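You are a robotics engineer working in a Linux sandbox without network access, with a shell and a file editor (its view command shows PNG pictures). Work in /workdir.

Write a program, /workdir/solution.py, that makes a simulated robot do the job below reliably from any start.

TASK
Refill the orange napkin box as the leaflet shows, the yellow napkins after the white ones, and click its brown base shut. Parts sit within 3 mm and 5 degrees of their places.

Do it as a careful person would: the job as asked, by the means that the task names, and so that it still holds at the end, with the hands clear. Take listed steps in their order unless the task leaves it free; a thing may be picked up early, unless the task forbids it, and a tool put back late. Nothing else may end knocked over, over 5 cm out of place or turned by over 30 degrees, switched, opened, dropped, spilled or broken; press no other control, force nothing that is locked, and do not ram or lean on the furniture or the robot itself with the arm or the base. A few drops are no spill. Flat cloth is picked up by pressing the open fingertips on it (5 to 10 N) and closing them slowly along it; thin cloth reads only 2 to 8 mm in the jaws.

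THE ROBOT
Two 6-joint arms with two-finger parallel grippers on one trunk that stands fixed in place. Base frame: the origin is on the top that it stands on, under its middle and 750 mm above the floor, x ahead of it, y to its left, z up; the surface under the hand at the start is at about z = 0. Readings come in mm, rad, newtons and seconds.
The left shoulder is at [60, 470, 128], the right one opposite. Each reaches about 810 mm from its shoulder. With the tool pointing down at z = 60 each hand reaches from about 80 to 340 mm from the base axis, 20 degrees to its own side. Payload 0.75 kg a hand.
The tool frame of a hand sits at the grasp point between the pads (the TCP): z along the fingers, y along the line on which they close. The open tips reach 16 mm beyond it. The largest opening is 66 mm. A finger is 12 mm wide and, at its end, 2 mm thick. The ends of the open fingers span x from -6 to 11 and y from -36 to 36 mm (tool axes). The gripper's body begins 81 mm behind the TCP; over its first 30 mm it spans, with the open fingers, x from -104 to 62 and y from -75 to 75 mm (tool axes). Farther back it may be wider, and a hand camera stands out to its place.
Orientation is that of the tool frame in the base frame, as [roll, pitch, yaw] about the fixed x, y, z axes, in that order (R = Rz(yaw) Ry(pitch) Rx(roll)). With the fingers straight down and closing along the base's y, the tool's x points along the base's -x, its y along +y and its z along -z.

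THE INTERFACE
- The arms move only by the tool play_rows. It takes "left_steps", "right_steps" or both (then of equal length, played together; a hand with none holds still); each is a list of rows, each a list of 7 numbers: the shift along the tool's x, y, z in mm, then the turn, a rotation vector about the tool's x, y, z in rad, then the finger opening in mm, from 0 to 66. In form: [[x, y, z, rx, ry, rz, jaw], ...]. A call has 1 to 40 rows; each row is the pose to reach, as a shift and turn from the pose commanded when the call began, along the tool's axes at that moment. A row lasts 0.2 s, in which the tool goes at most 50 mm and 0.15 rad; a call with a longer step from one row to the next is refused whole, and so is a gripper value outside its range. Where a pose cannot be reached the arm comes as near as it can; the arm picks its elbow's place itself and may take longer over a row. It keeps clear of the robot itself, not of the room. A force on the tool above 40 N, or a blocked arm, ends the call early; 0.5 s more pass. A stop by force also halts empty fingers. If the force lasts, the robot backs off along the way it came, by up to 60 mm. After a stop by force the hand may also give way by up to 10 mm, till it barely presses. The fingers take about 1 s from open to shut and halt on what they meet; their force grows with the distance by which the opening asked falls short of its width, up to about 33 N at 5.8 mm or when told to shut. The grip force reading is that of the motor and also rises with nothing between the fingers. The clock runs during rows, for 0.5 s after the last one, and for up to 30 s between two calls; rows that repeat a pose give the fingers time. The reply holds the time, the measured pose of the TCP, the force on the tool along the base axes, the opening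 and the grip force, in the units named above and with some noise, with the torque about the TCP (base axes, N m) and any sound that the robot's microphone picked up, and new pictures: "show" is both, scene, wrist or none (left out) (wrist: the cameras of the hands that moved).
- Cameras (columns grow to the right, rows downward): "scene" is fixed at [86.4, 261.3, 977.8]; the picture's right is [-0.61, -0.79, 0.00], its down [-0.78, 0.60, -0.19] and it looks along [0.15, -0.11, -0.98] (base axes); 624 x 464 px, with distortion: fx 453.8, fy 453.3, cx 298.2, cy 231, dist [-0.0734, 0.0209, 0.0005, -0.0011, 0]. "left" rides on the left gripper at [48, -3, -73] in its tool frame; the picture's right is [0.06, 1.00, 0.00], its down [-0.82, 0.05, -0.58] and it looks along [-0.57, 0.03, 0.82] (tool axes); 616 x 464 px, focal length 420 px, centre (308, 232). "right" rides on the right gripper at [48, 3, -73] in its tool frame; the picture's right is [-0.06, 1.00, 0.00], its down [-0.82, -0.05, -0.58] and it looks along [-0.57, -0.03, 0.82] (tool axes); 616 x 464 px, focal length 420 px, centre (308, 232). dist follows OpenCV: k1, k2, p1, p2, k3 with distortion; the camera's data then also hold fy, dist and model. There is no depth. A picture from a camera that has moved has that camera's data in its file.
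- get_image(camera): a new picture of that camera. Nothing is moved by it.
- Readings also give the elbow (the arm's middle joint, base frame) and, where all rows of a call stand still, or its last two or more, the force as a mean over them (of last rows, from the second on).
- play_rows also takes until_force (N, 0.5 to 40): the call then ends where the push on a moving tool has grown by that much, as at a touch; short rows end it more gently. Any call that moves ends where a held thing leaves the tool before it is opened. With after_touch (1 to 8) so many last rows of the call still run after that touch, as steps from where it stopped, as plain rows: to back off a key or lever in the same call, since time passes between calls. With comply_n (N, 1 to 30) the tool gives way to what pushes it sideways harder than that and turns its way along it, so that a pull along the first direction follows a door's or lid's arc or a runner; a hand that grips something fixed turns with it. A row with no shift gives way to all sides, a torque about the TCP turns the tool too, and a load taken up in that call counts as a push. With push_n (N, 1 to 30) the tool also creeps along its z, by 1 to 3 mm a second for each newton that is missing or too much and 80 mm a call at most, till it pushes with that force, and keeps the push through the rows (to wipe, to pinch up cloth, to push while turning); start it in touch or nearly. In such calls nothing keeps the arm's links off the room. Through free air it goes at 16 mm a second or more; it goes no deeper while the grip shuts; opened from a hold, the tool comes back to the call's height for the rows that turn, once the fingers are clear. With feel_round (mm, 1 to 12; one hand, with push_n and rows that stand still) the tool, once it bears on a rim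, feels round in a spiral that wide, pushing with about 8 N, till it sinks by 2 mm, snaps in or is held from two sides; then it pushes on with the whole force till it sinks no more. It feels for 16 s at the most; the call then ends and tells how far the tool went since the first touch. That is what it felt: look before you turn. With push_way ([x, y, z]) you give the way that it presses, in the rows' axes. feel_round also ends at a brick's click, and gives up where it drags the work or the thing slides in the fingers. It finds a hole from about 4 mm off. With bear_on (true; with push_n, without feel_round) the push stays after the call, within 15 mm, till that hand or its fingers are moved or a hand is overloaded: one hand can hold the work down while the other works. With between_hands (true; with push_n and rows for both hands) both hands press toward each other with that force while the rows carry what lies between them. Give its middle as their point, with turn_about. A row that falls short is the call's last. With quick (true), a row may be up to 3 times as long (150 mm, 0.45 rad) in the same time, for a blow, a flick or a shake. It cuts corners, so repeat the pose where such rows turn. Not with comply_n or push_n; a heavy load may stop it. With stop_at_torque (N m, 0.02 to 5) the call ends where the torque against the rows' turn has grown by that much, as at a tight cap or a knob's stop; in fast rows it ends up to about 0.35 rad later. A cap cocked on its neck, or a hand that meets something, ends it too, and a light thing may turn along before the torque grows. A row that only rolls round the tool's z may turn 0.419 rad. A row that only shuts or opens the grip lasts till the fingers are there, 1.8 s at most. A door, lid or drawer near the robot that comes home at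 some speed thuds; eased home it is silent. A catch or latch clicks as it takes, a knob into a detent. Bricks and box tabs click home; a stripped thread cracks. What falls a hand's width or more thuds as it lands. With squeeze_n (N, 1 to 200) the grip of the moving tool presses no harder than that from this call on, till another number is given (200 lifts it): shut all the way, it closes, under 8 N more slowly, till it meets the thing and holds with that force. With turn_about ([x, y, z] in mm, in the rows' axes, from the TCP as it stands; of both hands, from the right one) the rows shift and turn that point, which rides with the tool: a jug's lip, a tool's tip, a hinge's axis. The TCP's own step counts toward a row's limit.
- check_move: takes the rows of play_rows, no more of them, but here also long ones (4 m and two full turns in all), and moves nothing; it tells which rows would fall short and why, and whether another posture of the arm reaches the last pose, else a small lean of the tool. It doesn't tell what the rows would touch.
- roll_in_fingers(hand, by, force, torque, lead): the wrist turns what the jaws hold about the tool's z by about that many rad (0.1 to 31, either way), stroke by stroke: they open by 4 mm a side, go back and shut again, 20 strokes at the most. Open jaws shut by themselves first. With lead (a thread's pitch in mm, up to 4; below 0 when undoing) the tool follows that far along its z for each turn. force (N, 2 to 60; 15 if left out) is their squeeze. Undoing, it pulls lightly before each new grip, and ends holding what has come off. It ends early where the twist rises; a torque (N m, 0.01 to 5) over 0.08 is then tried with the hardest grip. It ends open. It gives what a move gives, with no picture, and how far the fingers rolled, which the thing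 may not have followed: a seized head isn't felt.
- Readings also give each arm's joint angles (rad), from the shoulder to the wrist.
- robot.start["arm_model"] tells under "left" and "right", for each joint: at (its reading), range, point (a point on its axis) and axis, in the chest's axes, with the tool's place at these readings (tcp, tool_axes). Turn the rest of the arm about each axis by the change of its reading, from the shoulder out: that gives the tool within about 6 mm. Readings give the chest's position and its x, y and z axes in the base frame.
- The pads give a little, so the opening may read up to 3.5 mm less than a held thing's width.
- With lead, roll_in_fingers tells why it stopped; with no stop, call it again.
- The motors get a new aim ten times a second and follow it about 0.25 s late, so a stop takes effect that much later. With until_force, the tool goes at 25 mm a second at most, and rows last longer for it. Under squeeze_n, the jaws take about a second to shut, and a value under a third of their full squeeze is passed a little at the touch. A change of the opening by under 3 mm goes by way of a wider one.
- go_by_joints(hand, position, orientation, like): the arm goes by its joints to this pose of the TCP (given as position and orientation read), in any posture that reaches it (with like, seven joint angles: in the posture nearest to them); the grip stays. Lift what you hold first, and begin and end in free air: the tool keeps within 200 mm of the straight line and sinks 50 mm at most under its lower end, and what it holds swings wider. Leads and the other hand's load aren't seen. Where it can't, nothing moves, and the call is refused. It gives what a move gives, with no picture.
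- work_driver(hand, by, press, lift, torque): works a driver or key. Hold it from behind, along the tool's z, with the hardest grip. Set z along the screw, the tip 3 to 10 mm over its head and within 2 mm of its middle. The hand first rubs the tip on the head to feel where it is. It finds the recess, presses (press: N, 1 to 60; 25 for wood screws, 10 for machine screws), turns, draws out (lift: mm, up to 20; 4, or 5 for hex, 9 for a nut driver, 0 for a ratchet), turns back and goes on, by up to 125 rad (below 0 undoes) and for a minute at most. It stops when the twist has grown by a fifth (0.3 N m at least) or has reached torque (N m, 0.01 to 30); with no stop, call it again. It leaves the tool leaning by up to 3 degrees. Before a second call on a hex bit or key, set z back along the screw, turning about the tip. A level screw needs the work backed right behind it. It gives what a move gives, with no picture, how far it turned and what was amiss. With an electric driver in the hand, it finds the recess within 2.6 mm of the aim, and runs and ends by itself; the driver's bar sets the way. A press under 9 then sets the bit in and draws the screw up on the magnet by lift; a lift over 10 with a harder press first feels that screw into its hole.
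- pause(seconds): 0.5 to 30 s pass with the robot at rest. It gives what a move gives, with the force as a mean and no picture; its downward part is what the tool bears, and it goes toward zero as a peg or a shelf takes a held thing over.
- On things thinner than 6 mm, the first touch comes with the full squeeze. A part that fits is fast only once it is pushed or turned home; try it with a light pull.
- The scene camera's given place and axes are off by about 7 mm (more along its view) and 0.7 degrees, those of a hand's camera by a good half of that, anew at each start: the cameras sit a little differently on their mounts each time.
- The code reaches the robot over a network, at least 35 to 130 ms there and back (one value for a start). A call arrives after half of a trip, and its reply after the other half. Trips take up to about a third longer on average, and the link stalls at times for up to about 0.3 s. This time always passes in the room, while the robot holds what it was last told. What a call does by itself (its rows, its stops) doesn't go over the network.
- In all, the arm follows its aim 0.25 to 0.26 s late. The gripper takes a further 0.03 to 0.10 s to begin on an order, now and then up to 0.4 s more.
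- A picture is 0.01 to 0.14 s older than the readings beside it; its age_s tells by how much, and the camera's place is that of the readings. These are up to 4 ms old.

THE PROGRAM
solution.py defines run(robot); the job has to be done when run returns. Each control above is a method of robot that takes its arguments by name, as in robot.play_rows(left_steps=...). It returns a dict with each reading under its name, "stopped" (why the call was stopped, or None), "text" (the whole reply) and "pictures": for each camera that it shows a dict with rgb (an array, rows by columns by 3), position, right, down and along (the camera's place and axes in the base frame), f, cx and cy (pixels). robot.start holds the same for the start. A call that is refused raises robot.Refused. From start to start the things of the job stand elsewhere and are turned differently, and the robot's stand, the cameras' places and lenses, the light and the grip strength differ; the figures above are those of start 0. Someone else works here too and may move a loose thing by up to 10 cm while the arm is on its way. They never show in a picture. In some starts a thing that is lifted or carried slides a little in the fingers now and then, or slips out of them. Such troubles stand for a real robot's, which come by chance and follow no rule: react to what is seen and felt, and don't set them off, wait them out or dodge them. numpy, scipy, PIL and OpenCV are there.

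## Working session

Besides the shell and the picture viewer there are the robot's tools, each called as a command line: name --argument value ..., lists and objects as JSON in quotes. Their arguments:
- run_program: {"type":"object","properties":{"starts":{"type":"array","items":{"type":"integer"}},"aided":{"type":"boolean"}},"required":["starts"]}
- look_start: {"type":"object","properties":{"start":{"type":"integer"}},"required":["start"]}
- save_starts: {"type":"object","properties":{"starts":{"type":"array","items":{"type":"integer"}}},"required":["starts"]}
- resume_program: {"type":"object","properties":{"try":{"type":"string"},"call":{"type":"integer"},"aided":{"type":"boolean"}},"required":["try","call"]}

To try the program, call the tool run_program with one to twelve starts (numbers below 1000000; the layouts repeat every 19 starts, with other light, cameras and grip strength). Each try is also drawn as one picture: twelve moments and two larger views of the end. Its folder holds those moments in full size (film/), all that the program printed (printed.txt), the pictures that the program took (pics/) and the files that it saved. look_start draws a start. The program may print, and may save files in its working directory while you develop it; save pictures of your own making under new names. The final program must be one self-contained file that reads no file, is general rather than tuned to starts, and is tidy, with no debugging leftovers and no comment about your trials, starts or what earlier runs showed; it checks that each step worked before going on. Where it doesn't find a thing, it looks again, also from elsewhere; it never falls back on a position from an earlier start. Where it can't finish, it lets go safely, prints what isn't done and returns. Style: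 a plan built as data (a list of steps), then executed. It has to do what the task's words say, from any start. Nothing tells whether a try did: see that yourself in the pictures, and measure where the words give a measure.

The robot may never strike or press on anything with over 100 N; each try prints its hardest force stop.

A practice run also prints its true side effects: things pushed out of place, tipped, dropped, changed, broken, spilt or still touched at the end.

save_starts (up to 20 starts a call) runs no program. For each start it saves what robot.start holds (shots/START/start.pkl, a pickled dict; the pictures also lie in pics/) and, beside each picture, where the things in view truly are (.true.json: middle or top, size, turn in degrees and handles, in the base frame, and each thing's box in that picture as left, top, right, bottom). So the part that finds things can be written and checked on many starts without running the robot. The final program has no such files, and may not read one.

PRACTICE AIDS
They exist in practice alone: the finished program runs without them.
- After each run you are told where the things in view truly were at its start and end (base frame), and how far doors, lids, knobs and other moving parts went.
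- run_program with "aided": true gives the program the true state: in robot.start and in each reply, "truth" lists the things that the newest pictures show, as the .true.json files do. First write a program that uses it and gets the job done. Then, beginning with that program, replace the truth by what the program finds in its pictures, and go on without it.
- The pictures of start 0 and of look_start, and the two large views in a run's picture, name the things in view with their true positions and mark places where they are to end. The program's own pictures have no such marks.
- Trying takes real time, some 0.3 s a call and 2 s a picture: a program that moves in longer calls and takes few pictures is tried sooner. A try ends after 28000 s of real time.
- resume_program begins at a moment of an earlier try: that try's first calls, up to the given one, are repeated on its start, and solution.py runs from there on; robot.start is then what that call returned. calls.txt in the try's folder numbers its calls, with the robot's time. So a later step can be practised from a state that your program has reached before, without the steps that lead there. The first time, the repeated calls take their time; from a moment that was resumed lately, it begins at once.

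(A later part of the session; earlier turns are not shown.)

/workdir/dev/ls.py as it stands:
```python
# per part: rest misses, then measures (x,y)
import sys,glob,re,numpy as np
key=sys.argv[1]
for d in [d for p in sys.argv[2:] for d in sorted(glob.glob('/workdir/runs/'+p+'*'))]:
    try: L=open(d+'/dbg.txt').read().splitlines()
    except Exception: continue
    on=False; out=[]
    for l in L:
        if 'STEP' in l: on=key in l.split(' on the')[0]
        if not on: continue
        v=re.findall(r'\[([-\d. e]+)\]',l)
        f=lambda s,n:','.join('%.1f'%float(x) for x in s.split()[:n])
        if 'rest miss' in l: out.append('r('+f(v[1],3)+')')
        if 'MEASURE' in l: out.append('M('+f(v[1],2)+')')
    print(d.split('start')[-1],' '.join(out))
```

```bash
cd /workdir && python3 dev/ls.py first 028 027 026 024; python3 dev/ls.py second 028 027 026 024
```

```text
406 r(0.0,0.3,-0.8) M(-2.4,0.5)
407 r(-0.1,1.1,0.0) r(-0.4,0.4,0.1) M(-2.6,0.5)
409 r(-1.3,1.2,0.5) r(-0.2,-0.6,-0.3) M(-4.1,-0.9) M(-3.6,-0.9) M(-2.6,-0.1)
410 r(0.1,-0.3,-0.1) M(-3.1,0.3)
412 r(-0.5,1.1,6.9) r(-0.1,-0.1,4.9) M(-3.1,1.4) M(-1.9,0.5)
414 r(-0.5,0.8,-0.4) r(0.2,0.9,0.4) M(-4.5,0.5) M(-3.6,0.2)
415 r(-0.0,1.8,-1.0) r(0.4,1.1,-0.8) r(-0.8,-0.2,-1.1) M(-2.1,0.0)
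416 r(0.9,0.0,1.1) M(-2.8,0.2)
418 r(-0.4,1.4,1.4) r(0.3,-0.2,1.5) M(-3.0,1.3)
419 r(-0.3,0.8,-0.6) r(0.0,0.5,-0.1) M(-2.9,0.9)
420 r(-1.1,1.0,3.1) r(0.5,-0.4,-0.2) M(-2.7,-0.9)
421 r(-5.0,2.8,0.6) r(-0.7,-1.2,1.4) r(-3.5,0.4,-1.1) r(-0.8,0.6,0.0) M(-2.4,-0.4)
304 r(0.3,1.5,1.5) r(0.1,0.3,-1.0) M(-3.2,0.2)
399 r(0.0,2.6,-1.3) r(1.1,0.8,0.4) r(0.2,1.0,-0.1) M(-1.7,1.9) M(-1.7,1.4)
400 r(0.2,0.6,-0.3) M(-2.7,1.4)
401 r(-0.6,-0.3,1.0) M(-2.6,0.1)
402 r(0.3,-0.9,1.0) r(-0.0,0.3,0.7) M(-2.2,-0.3)
403 r(-1.9,0.1,-0.2) M(-2.5,0.4)
404 r(-0.2,-0.5,-1.0) M(-2.3,-1.3)
405 r(-1.1,-1.3,-0.3) r(-0.6,-0.3,-1.2) M(-2.5,-1.7)
408 r(-0.0,-1.1,1.0) r(0.5,-0.5,1.8) M(-3.0,-0.9)
411 r(-0.6,1.2,-0.7) r(0.6,0.7,-0.4) M(-3.3,0.6)
413 r(0.1,1.5,1.2) r(-1.6,2.8,0.1) r(-1.3,-1.2,-0.2) r(-0.6,1.0,-0.9) M(-2.3,1.8)
417 r(-0.8,1.3,1.1) r(0.7,-0.5,-0.0) M(-2.7,-1.6)
301 r(0.9,2.5,1.0) r(-0.1,1.9,-0.5) r(-0.1,1.4,0.1) r(-1.2,1.1,-0.1) M(-2.4,1.1)
302 r(0.1,1.2,5.3) r(0.7,0.8,2.8) M(-3.2,1.8) M(-3.6,1.3) M(-2.1,0.9)
304 r(-0.6,1.2,1.5) r(-0.9,1.5,1.6) r(-1.5,1.5,3.4) r(-1.3,0.8,1.5) M(-2.4,0.4)
41 r(0.8,-0.4,1.2) M(-2.7,-0.9)
48 r(0.9,0.9,-1.1) r(0.8,0.3,-0.8) M(-4.0,1.0) M(-2.6,0.4)
49 r(-0.7,0.1,-0.8) M(-2.6,-0.1)
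50 r(-1.4,0.6,-0.2) r(-0.6,-0.1,0.2) M(-2.6,-0.2)
406 r(0.8,-1.2,-0.6) r(0.1,-0.6,-0.7) M(-3.1,-1.4) M(-0.1,-0.6)
407 r(2.0,-0.6,-1.9) r(-0.0,-1.8,-0.0) r(0.9,0.2,0.3) M(-1.7,1.2) M(-0.2,0.9)
409 r(-0.7,2.0,-0.3) r(0.8,1.2,-0.0) r(0.6,0.9,-0.4) M(-3.3,1.3) M(-2.2,1.3) M(-2.3,0.5) M(-0.4,-0.0)
410 r(-0.3,-1.6,-0.5) r(0.4,-0.3,0.6) M(-2.4,0.1) M(-1.7,0.9) M(0.9,-0.6)
412 r(-0.2,1.4,5.5) r(0.1,1.2,3.8) r(-0.4,1.1,5.2) r(1.1,1.7,7.5) r(1.0,0.5,4.1) M(-2.9,0.2) M(-1.4,-0.1)
414 r(-0.3,0.0,-1.2) M(-2.1,0.3) M(-1.6,1.1) M(-1.3,-0.0) M(0.6,-0.0)
415 r(0.2,1.4,-1.8) r(-0.3,0.5,-0.2) M(-2.8,0.4) M(1.1,0.7) M(-0.5,-0.6)
416 r(-1.0,1.0,-1.3) r(-0.8,-0.8,0.0) M(-3.0,-1.0) M(-2.9,-0.1) M(-1.9,-0.1) M(1.1,-0.5)
418 r(0.2,1.5,1.9) r(0.4,0.7,1.3) M(-2.4,1.0) M(0.5,0.2)
419 r(0.2,-0.7,-1.9) M(-2.0,-1.2) M(2.2,-1.8) M(1.4,-1.7) M(0.2,-1.1)
420 r(0.3,0.4,-0.3) M(-2.7,-0.0) M(-2.0,-0.2) M(-1.1,0.0)
421 r(1.2,-1.8,0.1) r(0.3,0.8,0.6) M(-2.7,1.1) M(-2.4,1.1) M(-1.3,2.4) M(-1.6,2.2) M(-1.7,1.9) M(-1.4,1.8) M(-1.6,1.8) M(-1.6,1.8) M(-1.7,1.4) M(-1.8,1.5) M(-1.5,1.6) M(-1.9,1.5) M(-1.9,1.5)
304 r(-0.3,1.4,0.9) r(0.5,-2.0,2.1) r(-0.8,-0.6,0.8) M(-2.8,-0.5) M(-2.2,-0.5) M(0.3,-0.1)
399 r(0.9,0.9,-1.6) r(0.3,0.2,-1.2) M(-2.6,-0.2) M(-1.6,-0.8)
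400 r(0.1,0.8,-0.0) r(0.1,0.7,0.5) M(-1.2,1.1) M(-0.9,0.7) M(0.9,-0.2)
401 r(1.7,-0.3,-0.4) M(-2.3,-0.9) M(-1.7,-0.9) M(0.1,-0.2)
402 r(-0.3,-1.6,0.2) r(0.5,-0.5,0.3) M(-2.4,-1.3) M(-0.6,-1.5)
403 r(0.4,-0.2,-0.5) M(-1.7,-0.1) M(-1.1,0.4) M(-1.1,0.6) M(0.1,0.3)
404 r(0.0,-0.1,1.1) M(-2.7,-0.6) M(-2.4,0.6) M(-1.4,0.7)
405 r(-0.2,-1.4,-0.2) r(0.6,-0.1,0.1) M(-2.9,-1.1) M(-0.9,-0.5)
408 r(-0.6,0.1,0.7) M(-2.7,-0.2) M(-0.4,0.6)
411 r(-0.5,0.5,-0.7) M(-1.7,0.4) M(-0.4,0.3)
413 r(0.3,2.7,5.4) r(0.4,2.0,2.5) r(-0.1,1.6,3.4) r(-0.8,1.3,6.9) r(-0.7,2.5,2.4) r(0.7,1.8,4.8) M(-2.3,2.3) M(-2.4,2.1) M(-0.8,1.0)
417 r(0.1,0.8,-0.7) r(0.1,0.6,-1.8) M(-2.8,0.2) M(-1.2,-0.1) M(0.4,0.7)
301 r(0.5,1.3,0.2) r(0.4,-0.5,-0.1) M(-1.3,-0.5) M(0.2,-0.9)
302 r(1.4,1.0,1.7) r(0.1,-0.6,2.6) M(-3.1,-0.6) M(-3.1,-0.5) M(-3.4,-0.5) M(-3.0,-0.5) M(-1.1,0.4)
304 r(0.1,2.2,-2.7) r(-0.9,-0.5,-0.4) M(-2.7,-0.7) M(-1.9,-1.1) M(-0.1,-0.8)
41 r(0.2,-0.7,0.3) M(-2.6,-1.3) M(-1.6,-0.9)
48 r(-1.2,0.4,-1.6) M(-3.8,-0.1) M(-2.6,-0.4) M(-1.8,-0.7)
49 r(1.3,-0.3,1.1) M(-2.5,-0.3) M(-2.2,0.1) M(-0.7,0.3)
50 r(-0.2,0.3,0.6) M(-2.8,-0.2) M(-2.2,-0.6) M(-1.3,-0.5)
```

```bash
cd /workdir && cat src/30_things.py | head -90; grep -nE "STEP|MEASURE|truth|dab|TROUBLE|choose" runs/028_start414/dbg.txt | cut -c1-200
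```

```text
# ---------------------------------------------------------------- the things of the job

RIM, INSIDE, FLOOR = 60.0, 55.5, 2.5    # box: height, half its inner width, its floor's thickness
WAD_HALF, WAD_THICK = 52.5, 14.0
BOARD, PEDESTAL = 8.0, 38.0             # heights on which the lifter and the base's flange lie
FLANGE, SKIRT, SKIRT_DEPTH = 59.5, 55.0, 8.0
RING, RING_TOP = 22.5, 14.3
RACK_MIDDLE, RACK_HALF = np.array([284, 0, 25]), np.array([70, 42, 25])     # from the pedestal's foot
RACK = [(RACK_MIDDLE - RACK_HALF, RACK_MIDDLE + RACK_HALF * [1, 1, .5])]
STANDING = pose(axes(X, -Z), Z * 61) @ shift(z=-WAD_THICK / 2)      # a wad in the rack: its own x points down

BOX = Shape('orange').block(58, 0, RIM, top=.35, bottom=1.7, corner=3.1).ridges(55.6, range(-52, 53, 4), RIM, -1)
COVERED_BOX = (Shape('orange').block(58, 0, RIM - 2.2, bottom=1.7, corner=3.1)
               .block(58, 0, RIM - 2.2, top=0, kind=SPOT).block(FLANGE, RIM, RIM + 3.5))
LIFTER = (Shape('dark').block(52, 0, 2, top=.3, kind=CREASE)
          .circle(Z * RING_TOP, RING, 36, RIDGE).circle(Z * RING_TOP, 19.7, 36, RIDGE, -1)
          .ridges(.8, range(27, 64, 4), 5, 1, np.pi / 4).ridges(-.8, range(27, 64, 4), 5, -1, np.pi / 4)
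          .block(18, 2, RING_TOP - .5))
BASE = Shape('brown').block(FLANGE, 0, 3.5, top=.7, bottom=.7).block(SKIRT, -SKIRT_DEPTH, 0, bottom=.4)
for foot in range(4):
    BASE.circle(heading((foot + .5) * np.pi / 2) * 62.3 + Z * 5, 8, 32, SPOT)

# The inner face of a fully open finger, in the tool's frame.
FINGER = np.array([[17.1, 53.4, -26], [9.4, 33, 16.5], [-.8, 33, 16.3], [-16.4, 37.2, -26]])


def near_walls(view, box):
    """The walls that can hide what lies in the box: those that the camera sees from outside."""
    return [([((57, -58, 0), (58, 58, RIM + 1))], T) for T in quarters(box) if place(inv(T), view.eye)[0] > INSIDE]


def finger_outlines(eye):
    """The open fingers' edges as a shape, for a camera at that place in the tool's frame."""
    shape = Shape('dark')
    for corners in (FINGER, FINGER * [1, -1, 1]):
        for a, b in zip(corners, corners[1:]):
            for point in a + np.linspace(.08, .92, int(np.linalg.norm(b - a) / 1.2))[:, None] * (b - a):
                sight = unit(eye - point)
                out = unit(np.cross(b - a, sight))
                out *= np.sign(out @ (point - corners.mean(0)))
                shape.add(point, unit(b - a), unit(out + sight), unit(out - sight), kind=CREASE)
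    return shape


def finger_mask(view):
    """The pixels that the open fingers cover, for a view posed in the tool's frame."""
    mask = np.zeros((view.height, view.width), np.uint8)
    for corners in (FINGER, FINGER * [1, -1, 1]):
        uv = view.project(corners)
        uv[[0, 3]] = uv[[1, 2]] + unit(uv[[0, 3]] - uv[[1, 2]]) * 900
        cv2.fillPoly(mask, [uv.round().astype(np.int32)], 1)
    return cv2.dilate(mask, np.ones((9, 9))) > 0

3:[0] STEP find the orange box and the refill board
15:[8] STEP lay the first white wad in the box
20:[11] choose 2.09 [ -3. -27. 118.  -1.  89.  -5.] [58. 13. 92. 34. 48. 31.] side -100.36
48:[37] MEASURE 0.72 1.0 58.0 [-4.5  0.5  0. ] [-0.1  0.1 -0. ] box moved [ 0.1 -0.3  0.4] [-0.2 -0.1 -0.1]
49:[37]    truth white napkin wad rel [1. 3. 9.] yaw 0.0 tilt 0 box [254.0, -29.0, 30.0] -100.0
56:[43]   dab [ 3.5 -0.7 -0. ] [-0.8 -1.8 -3.5] [1.1, 2.5, 6.6]
60:[47] MEASURE 0.75 1.0 56.0 [-3.6  0.2  0.1] [ 0.1  0.2 -0. ] box moved [ 0.9  1.  -0.4] [-0.2  0.1 -0.1]
61:[47]    truth white napkin wad rel [0. 2. 9.] yaw 0.0 tilt 0 box [255.0, -28.0, 30.0] -100.0
62:[47] STEP lay the second white wad in the box
67:[51] choose 1.94 [ 10. -27. 118.  -1.  89.   8.] [57. 13. 92. 35. 49. 29.] side -100.77
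91:[73] MEASURE 0.69 1.0 66.0 [-2.1  0.3 -0. ] [-0.  -0.1 -0.7] box moved [-0.   0.4  0.2] [ 0.5 -0.   0.1]
92:[73]    truth white napkin wad rel [0. 2. 9.] yaw 0.0 tilt 0 box [255.0, -28.0, 30.0] -100.0
93:[73]    truth white napkin wad rel [ 1.  2. 23.] yaw -1.0 tilt 0 box [255.0, -28.0, 30.0] -100.0
100:[79]   dab [ 3.7 -0.4  0. ] [-0.8 -1.7 -3.5] [0.9, 3.2, 3.6]
104:[83] MEASURE 0.72 1.0 65.0 [-1.6  1.1  0.2] [-0.   0.4 -0.7] box moved [ 0.4  0.7 -0.2] [-0.5  0.1  0.1]
105:[83]    truth white napkin wad rel [1. 1. 9.] yaw 0.0 tilt 0 box [255.0, -27.0, 30.0] -100.0
106:[83]    truth white napkin wad rel [ 2.  1. 23.] yaw -1.0 tilt 0 box [255.0, -27.0, 30.0] -100.0
110:[86]   dab [ 4.8 -2.1  0. ] [-0.9 -1.9 -4. ] [2.3, 3.6, 7.8]
114:[90] MEASURE 0.73 1.0 64.0 [-1.3 -0.   0.2] [ 0.1  0.3 -0.8] box moved [ 0.3  0.9 -0.2] [-0.6  0.2 -0. ]
115:[90]    truth white napkin wad rel [-1.  0.  9.] yaw 0.0 tilt 0 box [256.0, -26.0, 30.0] -100.0
116:[90]    truth white napkin wad rel [-1.  0. 23.] yaw -1.0 tilt 0 box [256.0, -26.0, 30.0] -100.0
121:[94]   dab [ 6.1  0.2 -0.1] [-1.  -2.1 -4.5] [0.0, -0.5, 6.4]
125:[98] MEASURE 0.72 1.0 62.0 [ 0.6 -0.   0.1] [ 0.   0.2 -0.5] box moved [-0.  -0.1 -0.1] [-0.1  0.  -0.1]
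126:[98]    truth white napkin wad rel [-1. -3.  9.] yaw 0.0 tilt 0 box [256.0, -26.0, 30.0] -100.0
127:[98]    truth white napkin wad rel [-1. -3. 23.] yaw 0.0 tilt 0 box [256.0, -26.0, 30.0] -100.0
128:[98] STEP lay the yellow wad in the box
133:[102] choose 1.86 [ 22. -25. 116.  -1.  89.  20.] [57. 13. 92. 36. 49. 28.] side -100.77
157:[125] MEASURE 0.87 1.0 73.0 [-2.9  1.3  0.2] [ 0.   0.3 -1.3] box moved [-0.1  0.1 -0.6] [-0.3  0.1 -0. ]
158:[125]    truth white napkin wad rel [-1. -3.  9.] yaw 0.0 tilt 0 box [256.0, -26.0, 30.0] -100.0
159:[125]    truth white napkin wad rel [-1. -3. 23.] yaw 0.0 tilt 0 box [256.0, -26.0, 30.0] -100.0
160:[125]    truth yellow napkin wad rel [ 1.  1. 37.] yaw -1.0 tilt 0 box [256.0, -26.0, 30.0] -100.0
167:[131]   dab [ 3.9 -1.6 -0. ] [-0.7 -1.6 -3.5] [-0.1, 0.8, 4.3]
171:[135] MEASURE 0.86 1.0 71.0 [-0.5  0.2  0.2] [ 0.1  0.2 -1.2] box moved [-0.   0.2  0.2] [ 0. -0. -0.]
172:[135]    truth white napkin wad rel [-1. -2.  9.] yaw 0.0 tilt 0 box [256.0, -26.0, 30.0] -100.0
173:[135]    truth white napkin wad rel [-1. -3. 23.] yaw 0.0 tilt 0 box [256.0, -26.0, 30.0] -100.0
174:[135]    truth yellow napkin wad rel [ 0. -1. 37.] yaw -1.0 tilt 0 box [256.0, -26.0, 30.0] -100.0
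175:[135] STEP lay the lifter plate on the wads
180:[139] choose 1.73 [ 14. -14. 139.  28.  44. -71.] [ 63.  23.  84.  18.  54. -46.] side -100.79
207:[164] MEASURE 0.83 0.78 112.22 [ 0.1  0.8 -0. ] [  -2.1   -0.  -179.8] box moved [-0.  -0.1 -0.3] [-0.2  0.   0.1]
208:[164]    truth white napkin wad rel [-1. -2.  9.] yaw 0.0 tilt 0 box [256.0, -26.0, 30.0] -100.0
209:[164]    truth white napkin wad rel [-1. -3. 23.] yaw 0.0 tilt 0 box [256.0, -26.0, 30.0] -100.0
210:[164]    truth yellow napkin wad rel [ 0. -1. 37.] yaw -1.0 tilt 0 box [256.0, -26.0, 30.0] -100.0
211:[164]    truth lifter plate rel [ 1.  0. 51.] yaw 0.0 tilt 0 box [256.0, -26.0, 30.0] -100.0
212:[164] STEP set the brown base on the box
217:[169] choose 1.83 [  7.  11. 126.  77.  73. 137.] [ 46.  12. 118.  94.  52. 148.] side -100.81
247:[199] MEASURE 1.0 0.92 206.84 [-0.3 -0.1  0.7] [-0.4 -0.3  0.3] box moved [-0.1 -0.1  0. ] [ 0.2 -0.2 -0. ]
248:[199]    truth white napkin wad rel [ 0. -2.  9.] yaw 0.0 tilt 0 box [258.0, -28.0, 30.0] -98.0
249:[199]    truth white napkin wad rel [ 0. -3. 23.] yaw -1.0 tilt 0 box [258.0, -28.0, 30.0] -98.0
250:[199]    truth yellow napkin wad rel [ 0. -1. 37.] yaw -2.0 tilt 0 box [258.0, -28.0, 30.0] -98.0
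251:[199]    truth lifter plate rel [ 1.  0. 51.] yaw 0.0 tilt 0 box [258.0, -28.0, 30.0] -98.0
252:[199]    truth brown snap base rel [ 0.  0. 60.] yaw 0.0 tilt 0 box [258.0, -28.0, 30.0] -98.0
253:[199] STEP click the base shut
265:[210] MEASURE 1.0 0.9 197.82 [-0.4  0.1 -0.3] [-0.5 -0.5  0.2] box moved [ 0.1  0.1 -0.7] [ 0.2 -0.1  0. ]
266:[210]    truth white napkin wad rel [ 0. -3.  9.] yaw 0.0 tilt 0 box [258.0, -28.0, 30.0] -98.0
267:[210]    truth white napkin wad rel [-1. -3. 23.] yaw -1.0 tilt 0 box [258.0, -28.0, 30.0] -98.0
268:[210]    truth yellow napkin wad rel [ 0. -1. 37.] yaw -2.0 tilt 0 box [258.0, -28.0, 30.0] -98.0
269:[210]    truth lifter plate rel [ 1. -1. 51.] yaw 0.0 tilt 0 box [258.0, -28.0, 30.0] -98.0
270:[210]    truth brown snap base rel [ 0.  0. 58.] yaw 0.0 tilt 0 box [258.0, -28.0, 30.0] -98.0
271:[210] STEP move the hands clear
```

```bash
cd /workdir && cat dev/chk.py; for r in runs/028_start* runs/027_start*; do echo -n "$r: "; grep -E "choose" $r/dbg.txt | sed -E 's/.*side //' | tr '\n' ' '; echo; done
```

```text
import sys,glob,pickle,re,numpy as np
for d in [d for p in sys.argv[1:] for d in sorted(glob.glob('/workdir/runs/'+p+'*'),key=lambda d:(d.split('/')[-1][:3],int(d.split('start')[-1])))]:
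    start,log=pickle.load(open(d+'/log.pkl','rb')); last={}
    for i,(n,k,r) in enumerate(log):
        T=r.get('truth') or []
        b=[t for t in T if t['name']=='orange napkin box']
        if not b: continue
        b=b[0]
        for t in T:
            if 'centre' in t and any(n in t['name'] for n in ('wad','lifter','brown')):
                e=np.subtract(t['centre'],b['centre'])+[0,0,30]
                if np.hypot(*e[:2])<15 and e[2]<62 and min(t['tilt'],180-t['tilt'])<4 or (abs(t['tilt']-90)<4 and 0):
                    key=t['name'][0]+(str(int(e[2]>17)) if 'white' in t['name'] else '')
                    last[key]=(np.hypot(*e[:2]),e[2],(t['yaw']-b['yaw']+45)%90-45,i+1)
    txt=open(d+'/dbg.txt').read()
    print(d.split('/')[-1],' '.join('%s:%.1f/z%d/%d°@%d'%(k,*v) for k,v in last.items()),'| dab',txt.count('  dab'),'rests',txt.count('rest miss'),'meas',txt.count('MEASURE'),'trouble',txt.count('TROUBLE'),'snap' in txt,'thud' in txt)
runs/028_start406: -99.95 -99.93 -100.05 -99.96 -100.07 
runs/028_start407: -94.25 -94.78 -94.82 -95.11 -95.14 
runs/028_start409: -114.24 -114.46 -114.41 -114.49 -114.34 
runs/028_start410: -83.58 -83.63 -83.55 -83.67 -83.7 
runs/028_start412: -125.45 -125.64 -125.5 -125.51 -125.45 
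runs/028_start414: -100.36 -100.77 -100.77 -100.79 -100.81 
runs/028_start415: -82.07 -82.5 -82.66 -82.76 -82.73 
runs/028_start416: -100.84 -100.74 -100.95 -100.99 -100.77 
runs/028_start418: -120.42 -120.46 -120.47 -120.33 -120.37 
runs/028_start419: -102.84 -102.92 -103.14 -103.3 -103.3 
runs/028_start420: -143.47 -143.31 -143.37 -53.27 -53.24 
runs/028_start421: -61.08 -146.59 -146.05 -56.28 -146.22 
runs/027_start304: -119.51 -119.73 -119.84 -119.8 -119.69 
runs/027_start399: -119.92 -120.09 -120.03 -120.03 -120.0 
runs/027_start400: -103.03 -102.85 -102.88 -102.95 -102.9 
runs/027_start401: -143.35 -143.33 -143.4 -53.34 -53.56 
runs/027_start402: -60.43 -60.84 -60.95 -60.97 -150.88 
runs/027_start403: -75.53 -75.77 -75.82 -75.75 -75.88 
runs/027_start404: -53.14 -53.24 -53.28 -53.34 -53.39 
runs/027_start405: -54.69 -54.72 -54.69 -55.08 -54.95 
runs/027_start408: -79.6 -79.51 -79.7 -79.67 -79.76 
runs/027_start411: -120.61 -120.29 -120.27 -120.3 -120.31 
runs/027_start413: -113.19 -113.24 -112.68 -112.55 -112.33 -111.65 
runs/027_start417: -127.11 -127.26 -127.1 -127.11 -37.04 
```

```bash
cd /workdir && cat dev/off.py; cat dev/pg.py; ls dev; cat src/20_vision.py
```

```text
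# true offsets in the working frame of the box, at the end of each step
import sys,glob,re,pickle,numpy as np,collections
np.set_printoptions(precision=2,suppress=True,linewidth=200)
S=collections.defaultdict(list); E=collections.defaultdict(list)
for d in [d for p in sys.argv[1:] for d in sorted(glob.glob('/workdir/runs/'+p+'*'))]:
    try: L=open(d+'/dbg.txt').read().splitlines()
    except Exception: continue
    if any('TROUBLE' in l and 'left the tool' not in l for l in L): continue
    step=None; cur={}; side=0; M=None
    def flush():
        for k,v in cur.items(): S[k,step].append(v)
        own={'first':'w0','second':'w1','yellow':'y','lifter':'l'}.get(step)
        if own in cur: E[own].append(M-cur[own])
    for l in L:
        if 'STEP' in l:
            new=[w for w in('first','second','yellow','lifter','brown','click','hands','find') if w in l][0]
            if new!=step: flush()
            step=new; cur={}
        if 'choose' in l: side=np.radians(float(l.split()[-1]))
        if 'MEASURE' in l: cur={}; M=np.array(re.findall(r'\[([-\d. e]+)\]',l)[1].split()[:2],float)
        if 'truth' in l and 'brown' not in l:
            x,y,z=map(float,re.findall(r'rel \[([-\d. e]+)\]',l)[0].split())
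            k={9:'w0',23:'w1',37:'y',51:'l'}.get(int(z))
            if k: cur[k]=np.array([x*np.cos(side)+y*np.sin(side),-x*np.sin(side)+y*np.cos(side)])
for k in('w0','w1','y','l'):
    for s in('first','second','yellow','lifter','brown','click'):
        if S[k,s]: v=np.array(S[k,s]); print(k,s,len(v),'mean',v.mean(0),'sd',np.sqrt(np.maximum(v.var(0)-1/6,0)))
    v=np.array(E[k]); print('   measure-truth',v.mean(0),np.sqrt(np.maximum(v.var(0)-1/6,0)))
import sys,cv2,numpy as np,glob
# pg.py cols RUN name name ...
cols=int(sys.argv[1]); run=sys.argv[2]; ims=[]
for n in sys.argv[3:]:
    f=glob.glob(f'/workdir/runs/{run}/pics/{n}_*.png')[0] if not n.startswith('f') else glob.glob(f'/workdir/runs/{run}/film/{n[1:]}_*.png')[0]
    im=cv2.imread(f); im=(255*(im/255)**.75).astype(np.uint8); im=cv2.resize(im,(616,464))
    cv2.putText(im,f.split('/')[-1],(5,20),0,.6,(0,255,0),2); ims.append(im)
while len(ims)%cols: ims.append(ims[0]*0)
g=np.vstack([np.hstack(ims[i:i+cols]) for i in range(0,len(ims),cols)])
s=min(1,1600/g.shape[1]); cv2.imwrite('/workdir/v/a.png',cv2.resize(g,None,fx=s,fy=s,interpolation=cv2.INTER_AREA))
an1.py
an10.py
an11.py
an12.py
an2.py
an3.py
an4.py
an5.py
an6.py
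an7.py
an8.py
an9.py
bp.py
build.py
chk.py
dabs.py
dbg.py
drift.py
dry.py
ev.py
fake.py
fing.py
first.py
foot.py
fr.py
fs.py
jl.py
kin.py
land.py
layouts.pkl
lib.py
ls.py
moved.py
moves.py
off.py
old_job.py
pg.py
plan19.py
rec.py
rl.py
sheet.py
show.py
sl.sh
state.py
sub.py
sum.sh
t1.py
t2.py
t3.py
tab.py
trace.py
vis.py
x1.py
x2.py
x3.py
xh.py
# ---------------------------------------------------------------- pictures

def band(x, a, b, c, d):
    return np.clip(np.minimum((x - a) / (b - a), (d - x) / (d - c)), 0, 1)


# Soft colour classes over log(red / green), log(green / blue) and brightness.
TONES = {
    'orange': lambda a, b, v: band(a + np.maximum(v - 150, 0) / 700, .36, .48, 1.4, 1.7) * band(b, .1, .25, 3, 4),
    'brown': lambda a, b, v: band(a, .05, .11, .42, .5) * band(a - b, .03, .09, .3, .4),
    'yellow': lambda a, b, v: band(a, -.1, 0, .33, .45) * band(b - a, .25, .45, 3, 4),
    'white': lambda a, b, v: (band(a, -.2, -.1, .22, .38) * band(b, -.3, -.2, .35, .55)
                              * band(v, 30, 70, 300, 400)),
    'pale': lambda a, b, v: (band(a, -.13, -.08, .08, .14) * band(b, -.2, -.13, .08, .16)
                             * band(v, 45, 85, 300, 400)),
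    'dark': lambda a, b, v: (band(a, -.25, -.15, .12, .22) * band(b, -.3, -.2, .15, .3)
                             * band(v, -9, -1, 90, 140)),
}


def sample(image, uv):
    uv = np.asarray(uv, np.float32)
    grid = uv.reshape(len(uv), -1, 2)
    out = cv2.remap(image, grid[..., 0], grid[..., 1], cv2.INTER_LINEAR, borderMode=cv2.BORDER_REPLICATE)
    return out.reshape(uv.shape[:-1] + image.shape[2:])


class View:
    """A picture with its camera. `grey` is the camera's colour cast, `mask` hides the own fingers."""

    def __init__(self, picture, grey=None):
        R = np.column_stack([picture['right'], picture['down'], picture['along']])
        self.pose = pose(Rotation.from_matrix(R).as_matrix(), picture['position'])
        self.f = np.array([picture['f'], picture.get('fy', picture['f'])])
        self.centre = np.array([picture['cx'], picture['cy']])
        self.dist = np.asarray(picture.get('dist', np.zeros(5)), float)
        self.raw = picture['rgb']  #D
        self.rgb = cv2.GaussianBlur(picture['rgb'].astype(np.float32), (0, 0), .7)
        self.height, self.width = self.rgb.shape[:2]
        logs = np.log(self.rgb + 6)
        a, b = logs[..., 0] - logs[..., 1], logs[..., 1] - logs[..., 2]
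        self.bright = self.rgb.max(2)
        if grey is None:
            plain = (np.abs(a) < .2) & (np.abs(b) < .3) & (self.bright > 45) & (self.bright < 200)
            grey = float(np.median(a[plain])), float(np.median(b[plain]))
        self.grey, self.a, self.b = grey, a - grey[0], b - grey[1]
        self.mask = np.zeros((self.height, self.width), bool)
        self.cache = {}

    @property
    def eye(self):
        return self.pose[:3, 3]

    def tone(self, name):
        if name not in self.cache:
            self.cache[name] = TONES[name](self.a, self.b, self.bright).astype(np.float32)
        return self.cache[name]

    def project(self, points):
        c = place(inv(self.pose), points)
        x = c[..., :2] / np.maximum(c[..., 2:], 1)
        if self.dist.any():
            k1, k2, p1, p2, k3 = self.dist
            u, v, r = x[..., :1], x[..., 1:], np.minimum((x * x).sum(-1, keepdims=True), 2)
            x = x * (1 + r * (k1 + r * (k2 + r * k3))) + np.concatenate(
                [2 * p1 * u * v + p2 * (r + 2 * u * u), p1 * (r + 2 * v * v) + 2 * p2 * u * v], -1)
        return x * self.f + self.centre

    def shows(self, uv):
        seen = (uv > 3).all(1) & (uv[:, 0] < self.width - 4) & (uv[:, 1] < self.height - 4)
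        px = uv[seen].round().astype(int)
        seen[seen] = ~self.mask[px[:, 1], px[:, 0]]
        return seen

    def edge_maps(self, tone):
        """Half-size maps, for 16 edge directions, of outlines of that colour and of edges within it."""
        if (tone, 'edges') not in self.cache:
            gx, gy = cv2.Sobel(self.rgb, -1, 1, 0) / 4, cv2.Sobel(self.rgb, -1, 0, 1) / 4
            xx, xy, yy = (gx * gx).sum(2), (gx * gy).sum(2), (gy * gy).sum(2)
            full = np.sqrt(xx + yy) + 1e-3
            strength = full / (full + 4 + .08 * self.bright) * ~self.mask
            maps = []
            for angle in np.arange(16) * np.pi / 8:
                c, s = float(np.cos(angle)), float(np.sin(angle))
                share = (xx * c * c + 2 * xy * c * s + yy * s * s) / (full * full)
                inner, outer = (cv2.warpAffine(self.tone(tone), np.float32([[1, 0, d * c], [0, 1, d * s]]),
                                               (self.width, self.height)) for d in (2.5, -2.5))
                edge = strength * share * share * share * inner
                maps.append([cv2.GaussianBlur(cv2.dilate(m, np.ones((5, 5))), (0, 0), 1.5)[::2, ::2]
                             for m in (edge * (1 - .85 * outer), edge)])
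            self.cache[tone, 'edges'] = np.array(maps, np.float32)
        return self.cache[tone, 'edges']


# ---------------------------------------------------------------- shapes, and fitting them to pictures

# Kinds of edges: the thing's colour lies only inside, at least inside, only outside, or outside a brighter ridge.
OUTLINE, CREASE, SPOT, RIDGE = range(4)


class Shape:
    """Points along a thing's edges (with the normals of the faces that meet there) and its solid blocks."""

    def __init__(self, tone):
        self.tone, self.rows, self.solids = tone, np.zeros((0, 14)), []

    def add(self, point, along, face1, face2, radius=0.0, kind=OUTLINE):
        self.rows = np.vstack([self.rows, np.r_[point, along, face1, face2, radius, kind]])

    def block(self, half, low, high, top=None, bottom=None, corner=None, kind=OUTLINE):
        """A square block; top, bottom and corner are the radii of those edges (None leaves them out)."""
        span = np.linspace(3.5 - half, half - 3.5, int(half / 2))
        for quarter in range(4):
            out = heading(quarter * np.pi / 2)
            along = np.cross(Z, out)
            for radius, z, face in ((top, high, Z), (bottom, low, -Z)):
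                for u in span if radius is not None else ():
                    self.add(out * half + along * u + Z * z - (out + face) * radius, along, out, face,
                             radius, kind)
            for z in np.arange(low + 3, high - 2, 4) if corner is not None else ():
                self.add((out + along) * (half - corner) + Z * z, Z, out, along, corner, kind)
        self.solids.append(((-half, -half, low), (half, half, high)))
        return self

    def ridges(self, out, spots, z, side=1, yaw=0.0):
        """Four straight ridges, a quarter turn apart, that far out from the middle."""
        for quarter in range(4):
            way = heading(yaw + quarter * np.pi / 2)
            for u in spots:
                self.add(way * out + np.cross(Z, way) * u + Z * z, np.cross(Z, way), side * way, Z, 0, RIDGE)
        return self

    def circle(self, middle, radius, count, kind, side=1):
        for angle in np.arange(count) * 2 * np.pi / count:
            out = heading(angle)
            self.add(np.add(middle, out * radius), np.cross(Z, out), side * out, Z, 0, kind)
        return self


def behind(points, eye, solids, T, margin=0.0):
    """Which points are hidden from the eye by blocks that stand at pose T."""
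    points = place(inv(T), points)
    ray = place(inv(T), eye) - points + 1e-9
    hidden = np.zeros(len(points), bool)
    for low, high in solids:
        a, b = (np.subtract(low, margin) - points) / ray, (np.add(high, margin) - points) / ray
        hidden |= np.maximum(np.minimum(a, b).max(1), 0) < np.minimum(np.maximum(a, b).min(1), 1)
    return hidden


def visible_edges(view, shape, T, others=()):
    """The shape's edge points that show: their kinds, places, pixels and outward directions in the picture."""
    rows = shape.rows
    points, radius, kind = place(T, rows[:, :3]), rows[:, 12:13], rows[:, 13]
    along, face1, face2 = (rows[:, k:k + 3] @ T[:3, :3].T for k in (3, 6, 9))
    sight = unit(view.eye - points)
    front1, front2 = (face1 * sight).sum(1) > 0, (face2 * sight).sum(1) > 0
    rim = (front1 != front2)[:, None]
    out = unit(np.cross(along, sight))
    out *= np.sign((out * np.where(rim, face1 + face2, face1)).sum(1))[:, None]
    points = points + np.where(rim, out, unit(face1 + face2)) * radius
    keep = np.where(kind == RIDGE, front1 & front2, rim[:, 0] | ((kind != OUTLINE) & front2))
    keep &= ~behind(points + (face1 + face2) * (.3 + .45 * radius), view.eye, shape.solids, T)
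    for solids, where in others:
        keep &= ~behind(points, view.eye, solids, where, 1.2)
    uv = view.project(points)
    normal = unit((view.project(points + along) - uv)[:, ::-1] * [1, -1])
    normal *= np.sign(((view.project(points + out) - uv) * normal).sum(1))[:, None]
    keep &= view.shows(uv)
    return kind[keep], points[keep], uv[keep], normal[keep]


def nearest_edges(view, tone, kind, uv, normal, reach):
    """For each point, how many pixels outward the best matching edge lies, and how clear it is."""
    steps = np.arange(-reach - 3, reach + 4)
    line = uv[:, None] + steps[:, None] * normal[:, None]
    aside = normal[:, None, ::-1] * [1, -1]
    colour = (sample(view.rgb, line - aside) + sample(view.rgb, line + aside)) / 2
    slope = np.linalg.norm(colour[:, 2:] - colour[:, :-2], axis=2)
    before, here, after = slope[:, 1:-3], slope[:, 2:-2], slope[:, 3:-1]
    match = sample(view.tone(tone), line)
    inner, outer = match[:, :-6], match[:, 6:]
    match = np.choose(kind.astype(int)[:, None], [inner * (1 - .85 * outer), inner, outer * (1 - .85 * inner),
                                                  outer * (colour[:, 2:-4] - colour[:, 4:-2]).sum(2).clip(0, 1)])
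    score = here / (here + 4 + .08 * colour[:, 3:-3].max(2)) * match * ((here >= before) & (here > after))
    steps = steps[3:-3]
    best = np.arange(len(uv)), (score * np.exp(-.6 * (steps / reach) ** 2)).argmax(1)
    bend = np.minimum(before[best] - 2 * here[best] + after[best], -1e-6)
    return steps[best[1]] + np.clip(.5 * (before[best] - after[best]) / bend, -.5, .5), score[best]


class Fit:
    """A pose, the share of the shape's visible edges that the picture confirms, and how many those are."""

    def __init__(self, T, share=0.0, count=0.0):
        self.T, self.share, self.count = T, share, count

    @property
    def merit(self):
        return self.share * self.count / (self.count + 12)


def refine(view, shape, T, doubt, others=(), prior=None, reaches=(9, 6, 4, 3, 2, 2)):
    """Pull a pose onto the picture's edges; `doubt` (3 shifts, 3 turns) ties it to the prior pose."""
    prior, tie = T if prior is None else prior, np.diag(1 / np.square(doubt))
    for reach in reaches:
        kind, points, uv, normal = visible_edges(view, shape, T, others)
        if len(uv) < 10:
            return Fit(T)
        offset, score = nearest_edges(view, shape.tone, kind, uv, normal, reach)
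        clear = np.clip((score - .15) / .35, 0, 1)
        G = np.stack([((view.project(points + a / 10) - uv) * normal).sum(1) * 10 for a in (X, Y, Z)], 1)
        J, step, pull = np.hstack([G, np.cross(points - T[:3, 3], G)]), np.zeros(6), tie @ gap(prior, T)
        for width in np.array([1, .5, .3, .25]) * reach:
            weighted = J.T * (clear / (1 + ((offset - J @ step) / width) ** 2) ** 2)
            step = np.linalg.solve(weighted @ J + tie, weighted @ offset + pull)
        T = nudged(T, step)
    confirmed = clear * (np.abs(offset - J @ step) < 1)
    fit = Fit(T, confirmed.mean(), confirmed.sum())
    fit.dots = uv + normal * (J @ step)[:, None], confirmed  #D
    return fit


def slide(view, shape, guesses, pixels, others=()):
    """Slide each guessed outline over the picture; gives the poses where they match best, best first."""
    r = int(pixels / 2)
    maps = np.pad(view.edge_maps(shape.tone), ((0, 0), (0, 0), (r, r), (r, r)))
    found = []
    for T in guesses:
        kind, _, uv, normal = visible_edges(view, shape, T, others)
        if len(uv) < 20:
            continue
        sector = (np.round(np.arctan2(normal[:, 1], normal[:, 0]) * 8 / np.pi) + 8 * (kind >= SPOT)) % 16
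        votes = np.zeros((2 * r + 1, 2 * r + 1), np.float32)
        for (x, y), k, inner in zip((uv / 2).round().astype(int), sector.astype(int), kind % 2):
            votes += maps[k, int(inner), y:y + 2 * r + 1, x:x + 2 * r + 1]
        y, x = np.unravel_index(votes.argmax(), votes.shape)
        c = place(inv(view.pose), T[:3, 3])
        aside = np.r_[2 * (np.array([x, y]) - r) / view.f * c[2], 0]
        found.append((votes[y, x] / (len(uv) + 15), pose(T[:3, :3], T[:3, 3] + view.pose[:3, :3] @ aside), T))
    return [(T, guess) for _, T, guess in sorted(found, key=lambda f: -f[0])]


def locate(view, shape, guesses, pixels, doubt, others=(), tries=4):
    """The best fit of a shape within so many pixels of the guessed poses."""
    fits = [refine(view, shape, T, doubt, others, guess)
            for T, guess in slide(view, shape, guesses, pixels, others)[:tries]]
    best = max(fits, key=lambda f: f.merit, default=Fit(guesses[0]))
    dbg_fit(view, shape, best)  #D
    return best


def around(T, lifts=(0,), yaws=(0,), tilts=(0,)):
    """Variants of a pose: lifted by mm, turned and tilted by degrees."""
    return [nudged(T, np.r_[0, 0, z, a * DEG, b * DEG, yaw * DEG])
            for z in lifts for yaw in yaws for a in tilts for b in tilts]


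def hunt(view, shape, middle, reach, doubt):
    """Search for a level thing of any yaw within `reach` (x, y) of a point at its height."""
    cell = np.linalg.norm(middle - view.eye) / 6
    xs, ys = (np.linspace(-r, r, 2 * int(np.ceil(r / cell)) + 1)[1::2] for r in reach)
    guesses = [level(*(middle + [x, y, 0]), yaw * DEG) for x in xs for y in ys for yaw in range(0, 90, 9)]
    return locate(view, shape, guesses, view.f[0] / 5, doubt, tries=8)


def find_near(view, shape, T):
    """Search for a level thing that should be at pose T, but may have been moved."""
    fit = locate(view, shape, around(T, (-15, 0, 15), (-8, 0, 8), (-4, 4)), 130, [40, 40, 25, .1, .1, .2])
    if fit.share < .65:
        fit = max(fit, hunt(view, shape, T[:3, 3], (110, 110), [60, 60, 15, .1, .1, .2]), key=lambda f: f.merit)
    return fit
```

```bash
cd /workdir && cat dev/dbg.py dev/lib.py dev/build.py; python3 dev/off.py 024 026 027 028; ls runs/028_start414 | head; ls runs/028_start414/pics | wc -l;  ls runs/028_start414/pics | tr '\n' ' '
```

```text
import pickle as _pk, os as _os
from PIL import Image as _Im
np.set_printoptions(precision=1, suppress=True, linewidth=200)
_DBG = {'n': 0, 'log': [], 'on': True, 'last': None, 'truth': {}, 'out': []}
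def dbg_draw(view, fits, scale=2):
    im = cv2.resize(view.raw, None, fx=scale, fy=scale, interpolation=cv2.INTER_CUBIC).copy()
    for f in fits:
        if hasattr(f, 'dots'):
            for u, c in zip(*f.dots):
                cv2.circle(im, tuple(((u + .5) * scale - .5).round().astype(int).tolist()), 1, (0, 255, 0) if c > .3 else (255, 0, 255), -1)
    return im
def dbg_fit(view, shape, fit):
    if not _DBG['on']: return
    view.fits = getattr(view, 'fits', []) + [fit]
    if not hasattr(view, 'name'):
        _DBG['n'] += 1; view.name = 'fit_%03d_c%03d.jpg' % (_DBG['n'], len(_DBG['log']))
    _Im.fromarray(dbg_draw(view, view.fits)).save(view.name, quality=88)
def dbg(*a):
    _DBG['out'].append(' '.join(['[%d]' % len(_DBG['log'])] + [str(np.round(x, 2) if isinstance(x, (float, np.floating)) else x) for x in a]))
def d6(d): return '%s %s' % (np.round(d[:3], 1), np.round(d[3:] / DEG, 1))
def dbg_truth(*names):
    T = _DBG['last'] or []
    box = [t for t in T if t['name'] == 'orange napkin box'] or _DBG.get('box')
    if not box: return
    _DBG['box'] = box; b = box[0]
    for t in T:
        if any(n in t['name'] for n in names) and 'centre' in t:
            d = np.subtract(t['centre'], b['centre'])
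            if np.hypot(*d[:2]) < 150: dbg('   truth', t['name'], 'rel', d + [0, 0, 30], 'yaw', (t['yaw'] - b['yaw'] + 45) % 90 - 45, 'tilt', t['tilt'], 'box', b['centre'], b['yaw'])
class Spy:
    def __init__(s, robot):
        s._r = robot; s.start = robot.start; s.Refused = robot.Refused; _DBG['last'] = robot.start.get('truth')
    def __getattr__(s, name):
        f = getattr(s._r, name)
        def g(**k):
            r = f(**k); _DBG['log'].append((name, k, r))
            if r.get('truth'): _DBG['last'] = r['truth']
            extra = [l for l in r['text'].split('\n') if not l.startswith(('left_', 'right_', 'chest', 'time_s', 'left joints', 'right joints', 'stops so far', 'taken', 'truth', 'pictures'))]
            if extra and name != 'check_move': dbg('   TEXT', extra)
            return r
        return g
    def dump(s): open('dbg.txt', 'w').write('\n'.join(_DBG['out']) + '\n'); _pk.dump((s.start, _DBG['log']), open('log.pkl', 'wb'))
import sys; sys.path.insert(0,'/workdir/dev')
from build import build
exec(compile(build(),'sol','exec')); _DBG['on']=False
import pickle,json,glob
from PIL import Image
def rect(v,T,z,x0,x1,y0,y1,k=10,plane='xy'):
    a,b=np.meshgrid(np.arange(x0,x1,1/k),np.arange(y1,y0,-1/k))
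    P=np.stack([a,b,a*0+z],-1) if plane=='xy' else np.stack([a*0+z,a,b],-1) if plane=='yz' else np.stack([a,a*0+z,b],-1)
    uv=v.project(place(T,P)).astype(np.float32)
    im=cv2.remap(v.raw,uv[...,0],uv[...,1],cv2.INTER_CUBIC); im=(255*np.clip(im/np.percentile(im,99),0,1)**.8).astype(np.uint8)
    for x in range(int(np.ceil(x0/5))*5,int(x1),5):
        for y in range(int(np.ceil(y0/5))*5,int(y1),5): cv2.circle(im,(int((x-x0)*k),int((y1-y)*k)),1,(0,255,255),-1)
    for x in range(int(np.ceil(x0/10))*10,int(x1),10): cv2.putText(im,str(x),(int((x-x0)*k),12),0,.4,(0,255,0))
    for y in range(int(np.ceil(y0/10))*10,int(y1),10): cv2.putText(im,str(y),(0,int((y1-y)*k)),0,.4,(0,255,0))
    return im
def tpose(t,z): return level(*t['centre'][:2],z,t['yaw']*DEG)
def grid(ims,cols,out='v/a.png',size=None):
    h=max(i.shape[0] for i in ims); w=max(i.shape[1] for i in ims); G=np.zeros((h*((len(ims)+cols-1)//cols),w*cols,3),np.uint8)
    for k,i in enumerate(ims): G[k//cols*h:k//cols*h+i.shape[0],k%cols*w:k%cols*w+i.shape[1]]=i
    im=Image.fromarray(G)
    if size: im.thumbnail((size,size),Image.LANCZOS)
    im.save(out)
import sys,glob,re
def build(final=False,extra=None):
    parts=[open(f).read() for f in sorted(glob.glob('/workdir/src/*.py'))]
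    s=''.join(parts)
    if final: return ''.join(l for l in s.splitlines(True) if not l.rstrip().endswith('#D'))
    s=parts[0]+open('/workdir/dev/dbg.py').read()+''.join(parts[1:])
    if extra: s+='\n'+open(extra).read()
    s+='''
_run=run
def run(robot):
    spy=Spy(robot)
    try: _run(spy)
    except Exception as e:
        import traceback; print('CRASH', repr(e), [(f.name, f.lineno) for f in traceback.extract_tb(e.__traceback__)][1:])
    finally: spy.dump()
''' if 'def run(' in s else ''
    return s
if __name__=='__main__':
    a=sys.argv[1:] 
    open('/workdir/solution.py','w').write(build(a==['final'],a[0] if a and a[0]!='final' else None))
w0 first 29 mean [-2.25 -0.02] sd [0.61 0.91]
w0 second 29 mean [-0.35 -0.09] sd [1.1  0.86]
w0 yellow 29 mean [-0.08 -0.02] sd [1.09 0.72]
w0 lifter 29 mean [-0.04  0.11] sd [1.08 0.81]
w0 brown 29 mean [-0.01  0.1 ] sd [1.19 0.79]
w0 click 29 mean [ 0.06 -0.02] sd [1.11 0.82]
   measure-truth [-0.36  0.18] [0.48 0.19]
w1 second 29 mean [-0.17 -0.28] sd [1.12 0.63]
w1 yellow 29 mean [ 0.06 -0.13] sd [1.16 0.84]
w1 lifter 29 mean [ 0.09 -0.04] sd [1.14 0.93]
w1 brown 29 mean [ 0.13 -0.07] sd [1.24 0.97]
w1 click 29 mean [ 0.15 -0.14] sd [1.11 0.79]
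   measure-truth [-0.21  0.13] [0.71 0.09]
y yellow 29 mean [-0.9   0.09] sd [0.92 0.6 ]
y lifter 29 mean [-0.76  0.32] sd [0.86 0.77]
y brown 29 mean [-0.77  0.2 ] sd [0.74 0.91]
y click 29 mean [-0.75  0.23] sd [0.85 0.93]
   measure-truth [-0.06 -0.03] [0.55 0.26]
l lifter 29 mean [0.12 0.22] sd [0.88 0.71]
l brown 29 mean [ 0.18 -0.06] sd [0.84 0.74]
l click 29 mean [0.28 0.05] sd [1.01 0.79]
   measure-truth [ 0.22 -0.23] [0.32 0.  ]
calls.txt
dbg.txt
film
film.png
fit_001_c000.jpg
fit_002_c000.jpg
fit_003_c000.jpg
fit_004_c000.jpg
fit_005_c005.jpg
fit_006_c008.jpg
102
000_left.json 000_left.png 000_right.json 000_right.png 000_scene.json 000_scene.png 006_right.json 006_right.png 009_left.json 009_left.png 013_left.json 013_left.png 017_right.json 017_right.png 020_left.json 020_left.png 031_right.json 031_right.png 033_right.json 033_right.png 036_right.json 036_right.png 039_right.json 039_right.png 046_right.json 046_right.png 059_right.json 059_right.png 064_left.json 064_left.png 068_right.json 068_right.png 072_left.json 072_left.png 081_right.json 081_right.png 083_right.json 083_right.png 086_right.json 086_right.png 092_right.json 092_right.png 105_right.json 105_right.png 114_right.json 114_right.png 124_right.json 124_right.png 128_left.json 128_left.png 131_right.json 131_right.png 135_left.json 135_left.png 144_right.json 144_right.png 146_right.json 146_right.png 149_right.json 149_right.png 154_right.json 154_right.png 166_right.json 166_right.png 171_left.json 171_left.png 174_right.json 174_right.png 177_left.json 177_left.png 186_right.json 186_right.png 188_right.json 188_right.png 190_right.json 190_right.png 194_right.json 194_right.png 198_right.json 198_right.png 204_left.json 204_left.png 207_right.json 207_right.png 210_left.json 210_left.png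 219_right.json 219_right.png 221_right.json 221_right.png 223_right.json 223_right.png 225_right.json 225_right.png 228_right.json 228_right.png 230_right.json 230_right.png 236_right.json 236_right.png 249_right.json 249_right.png 
```

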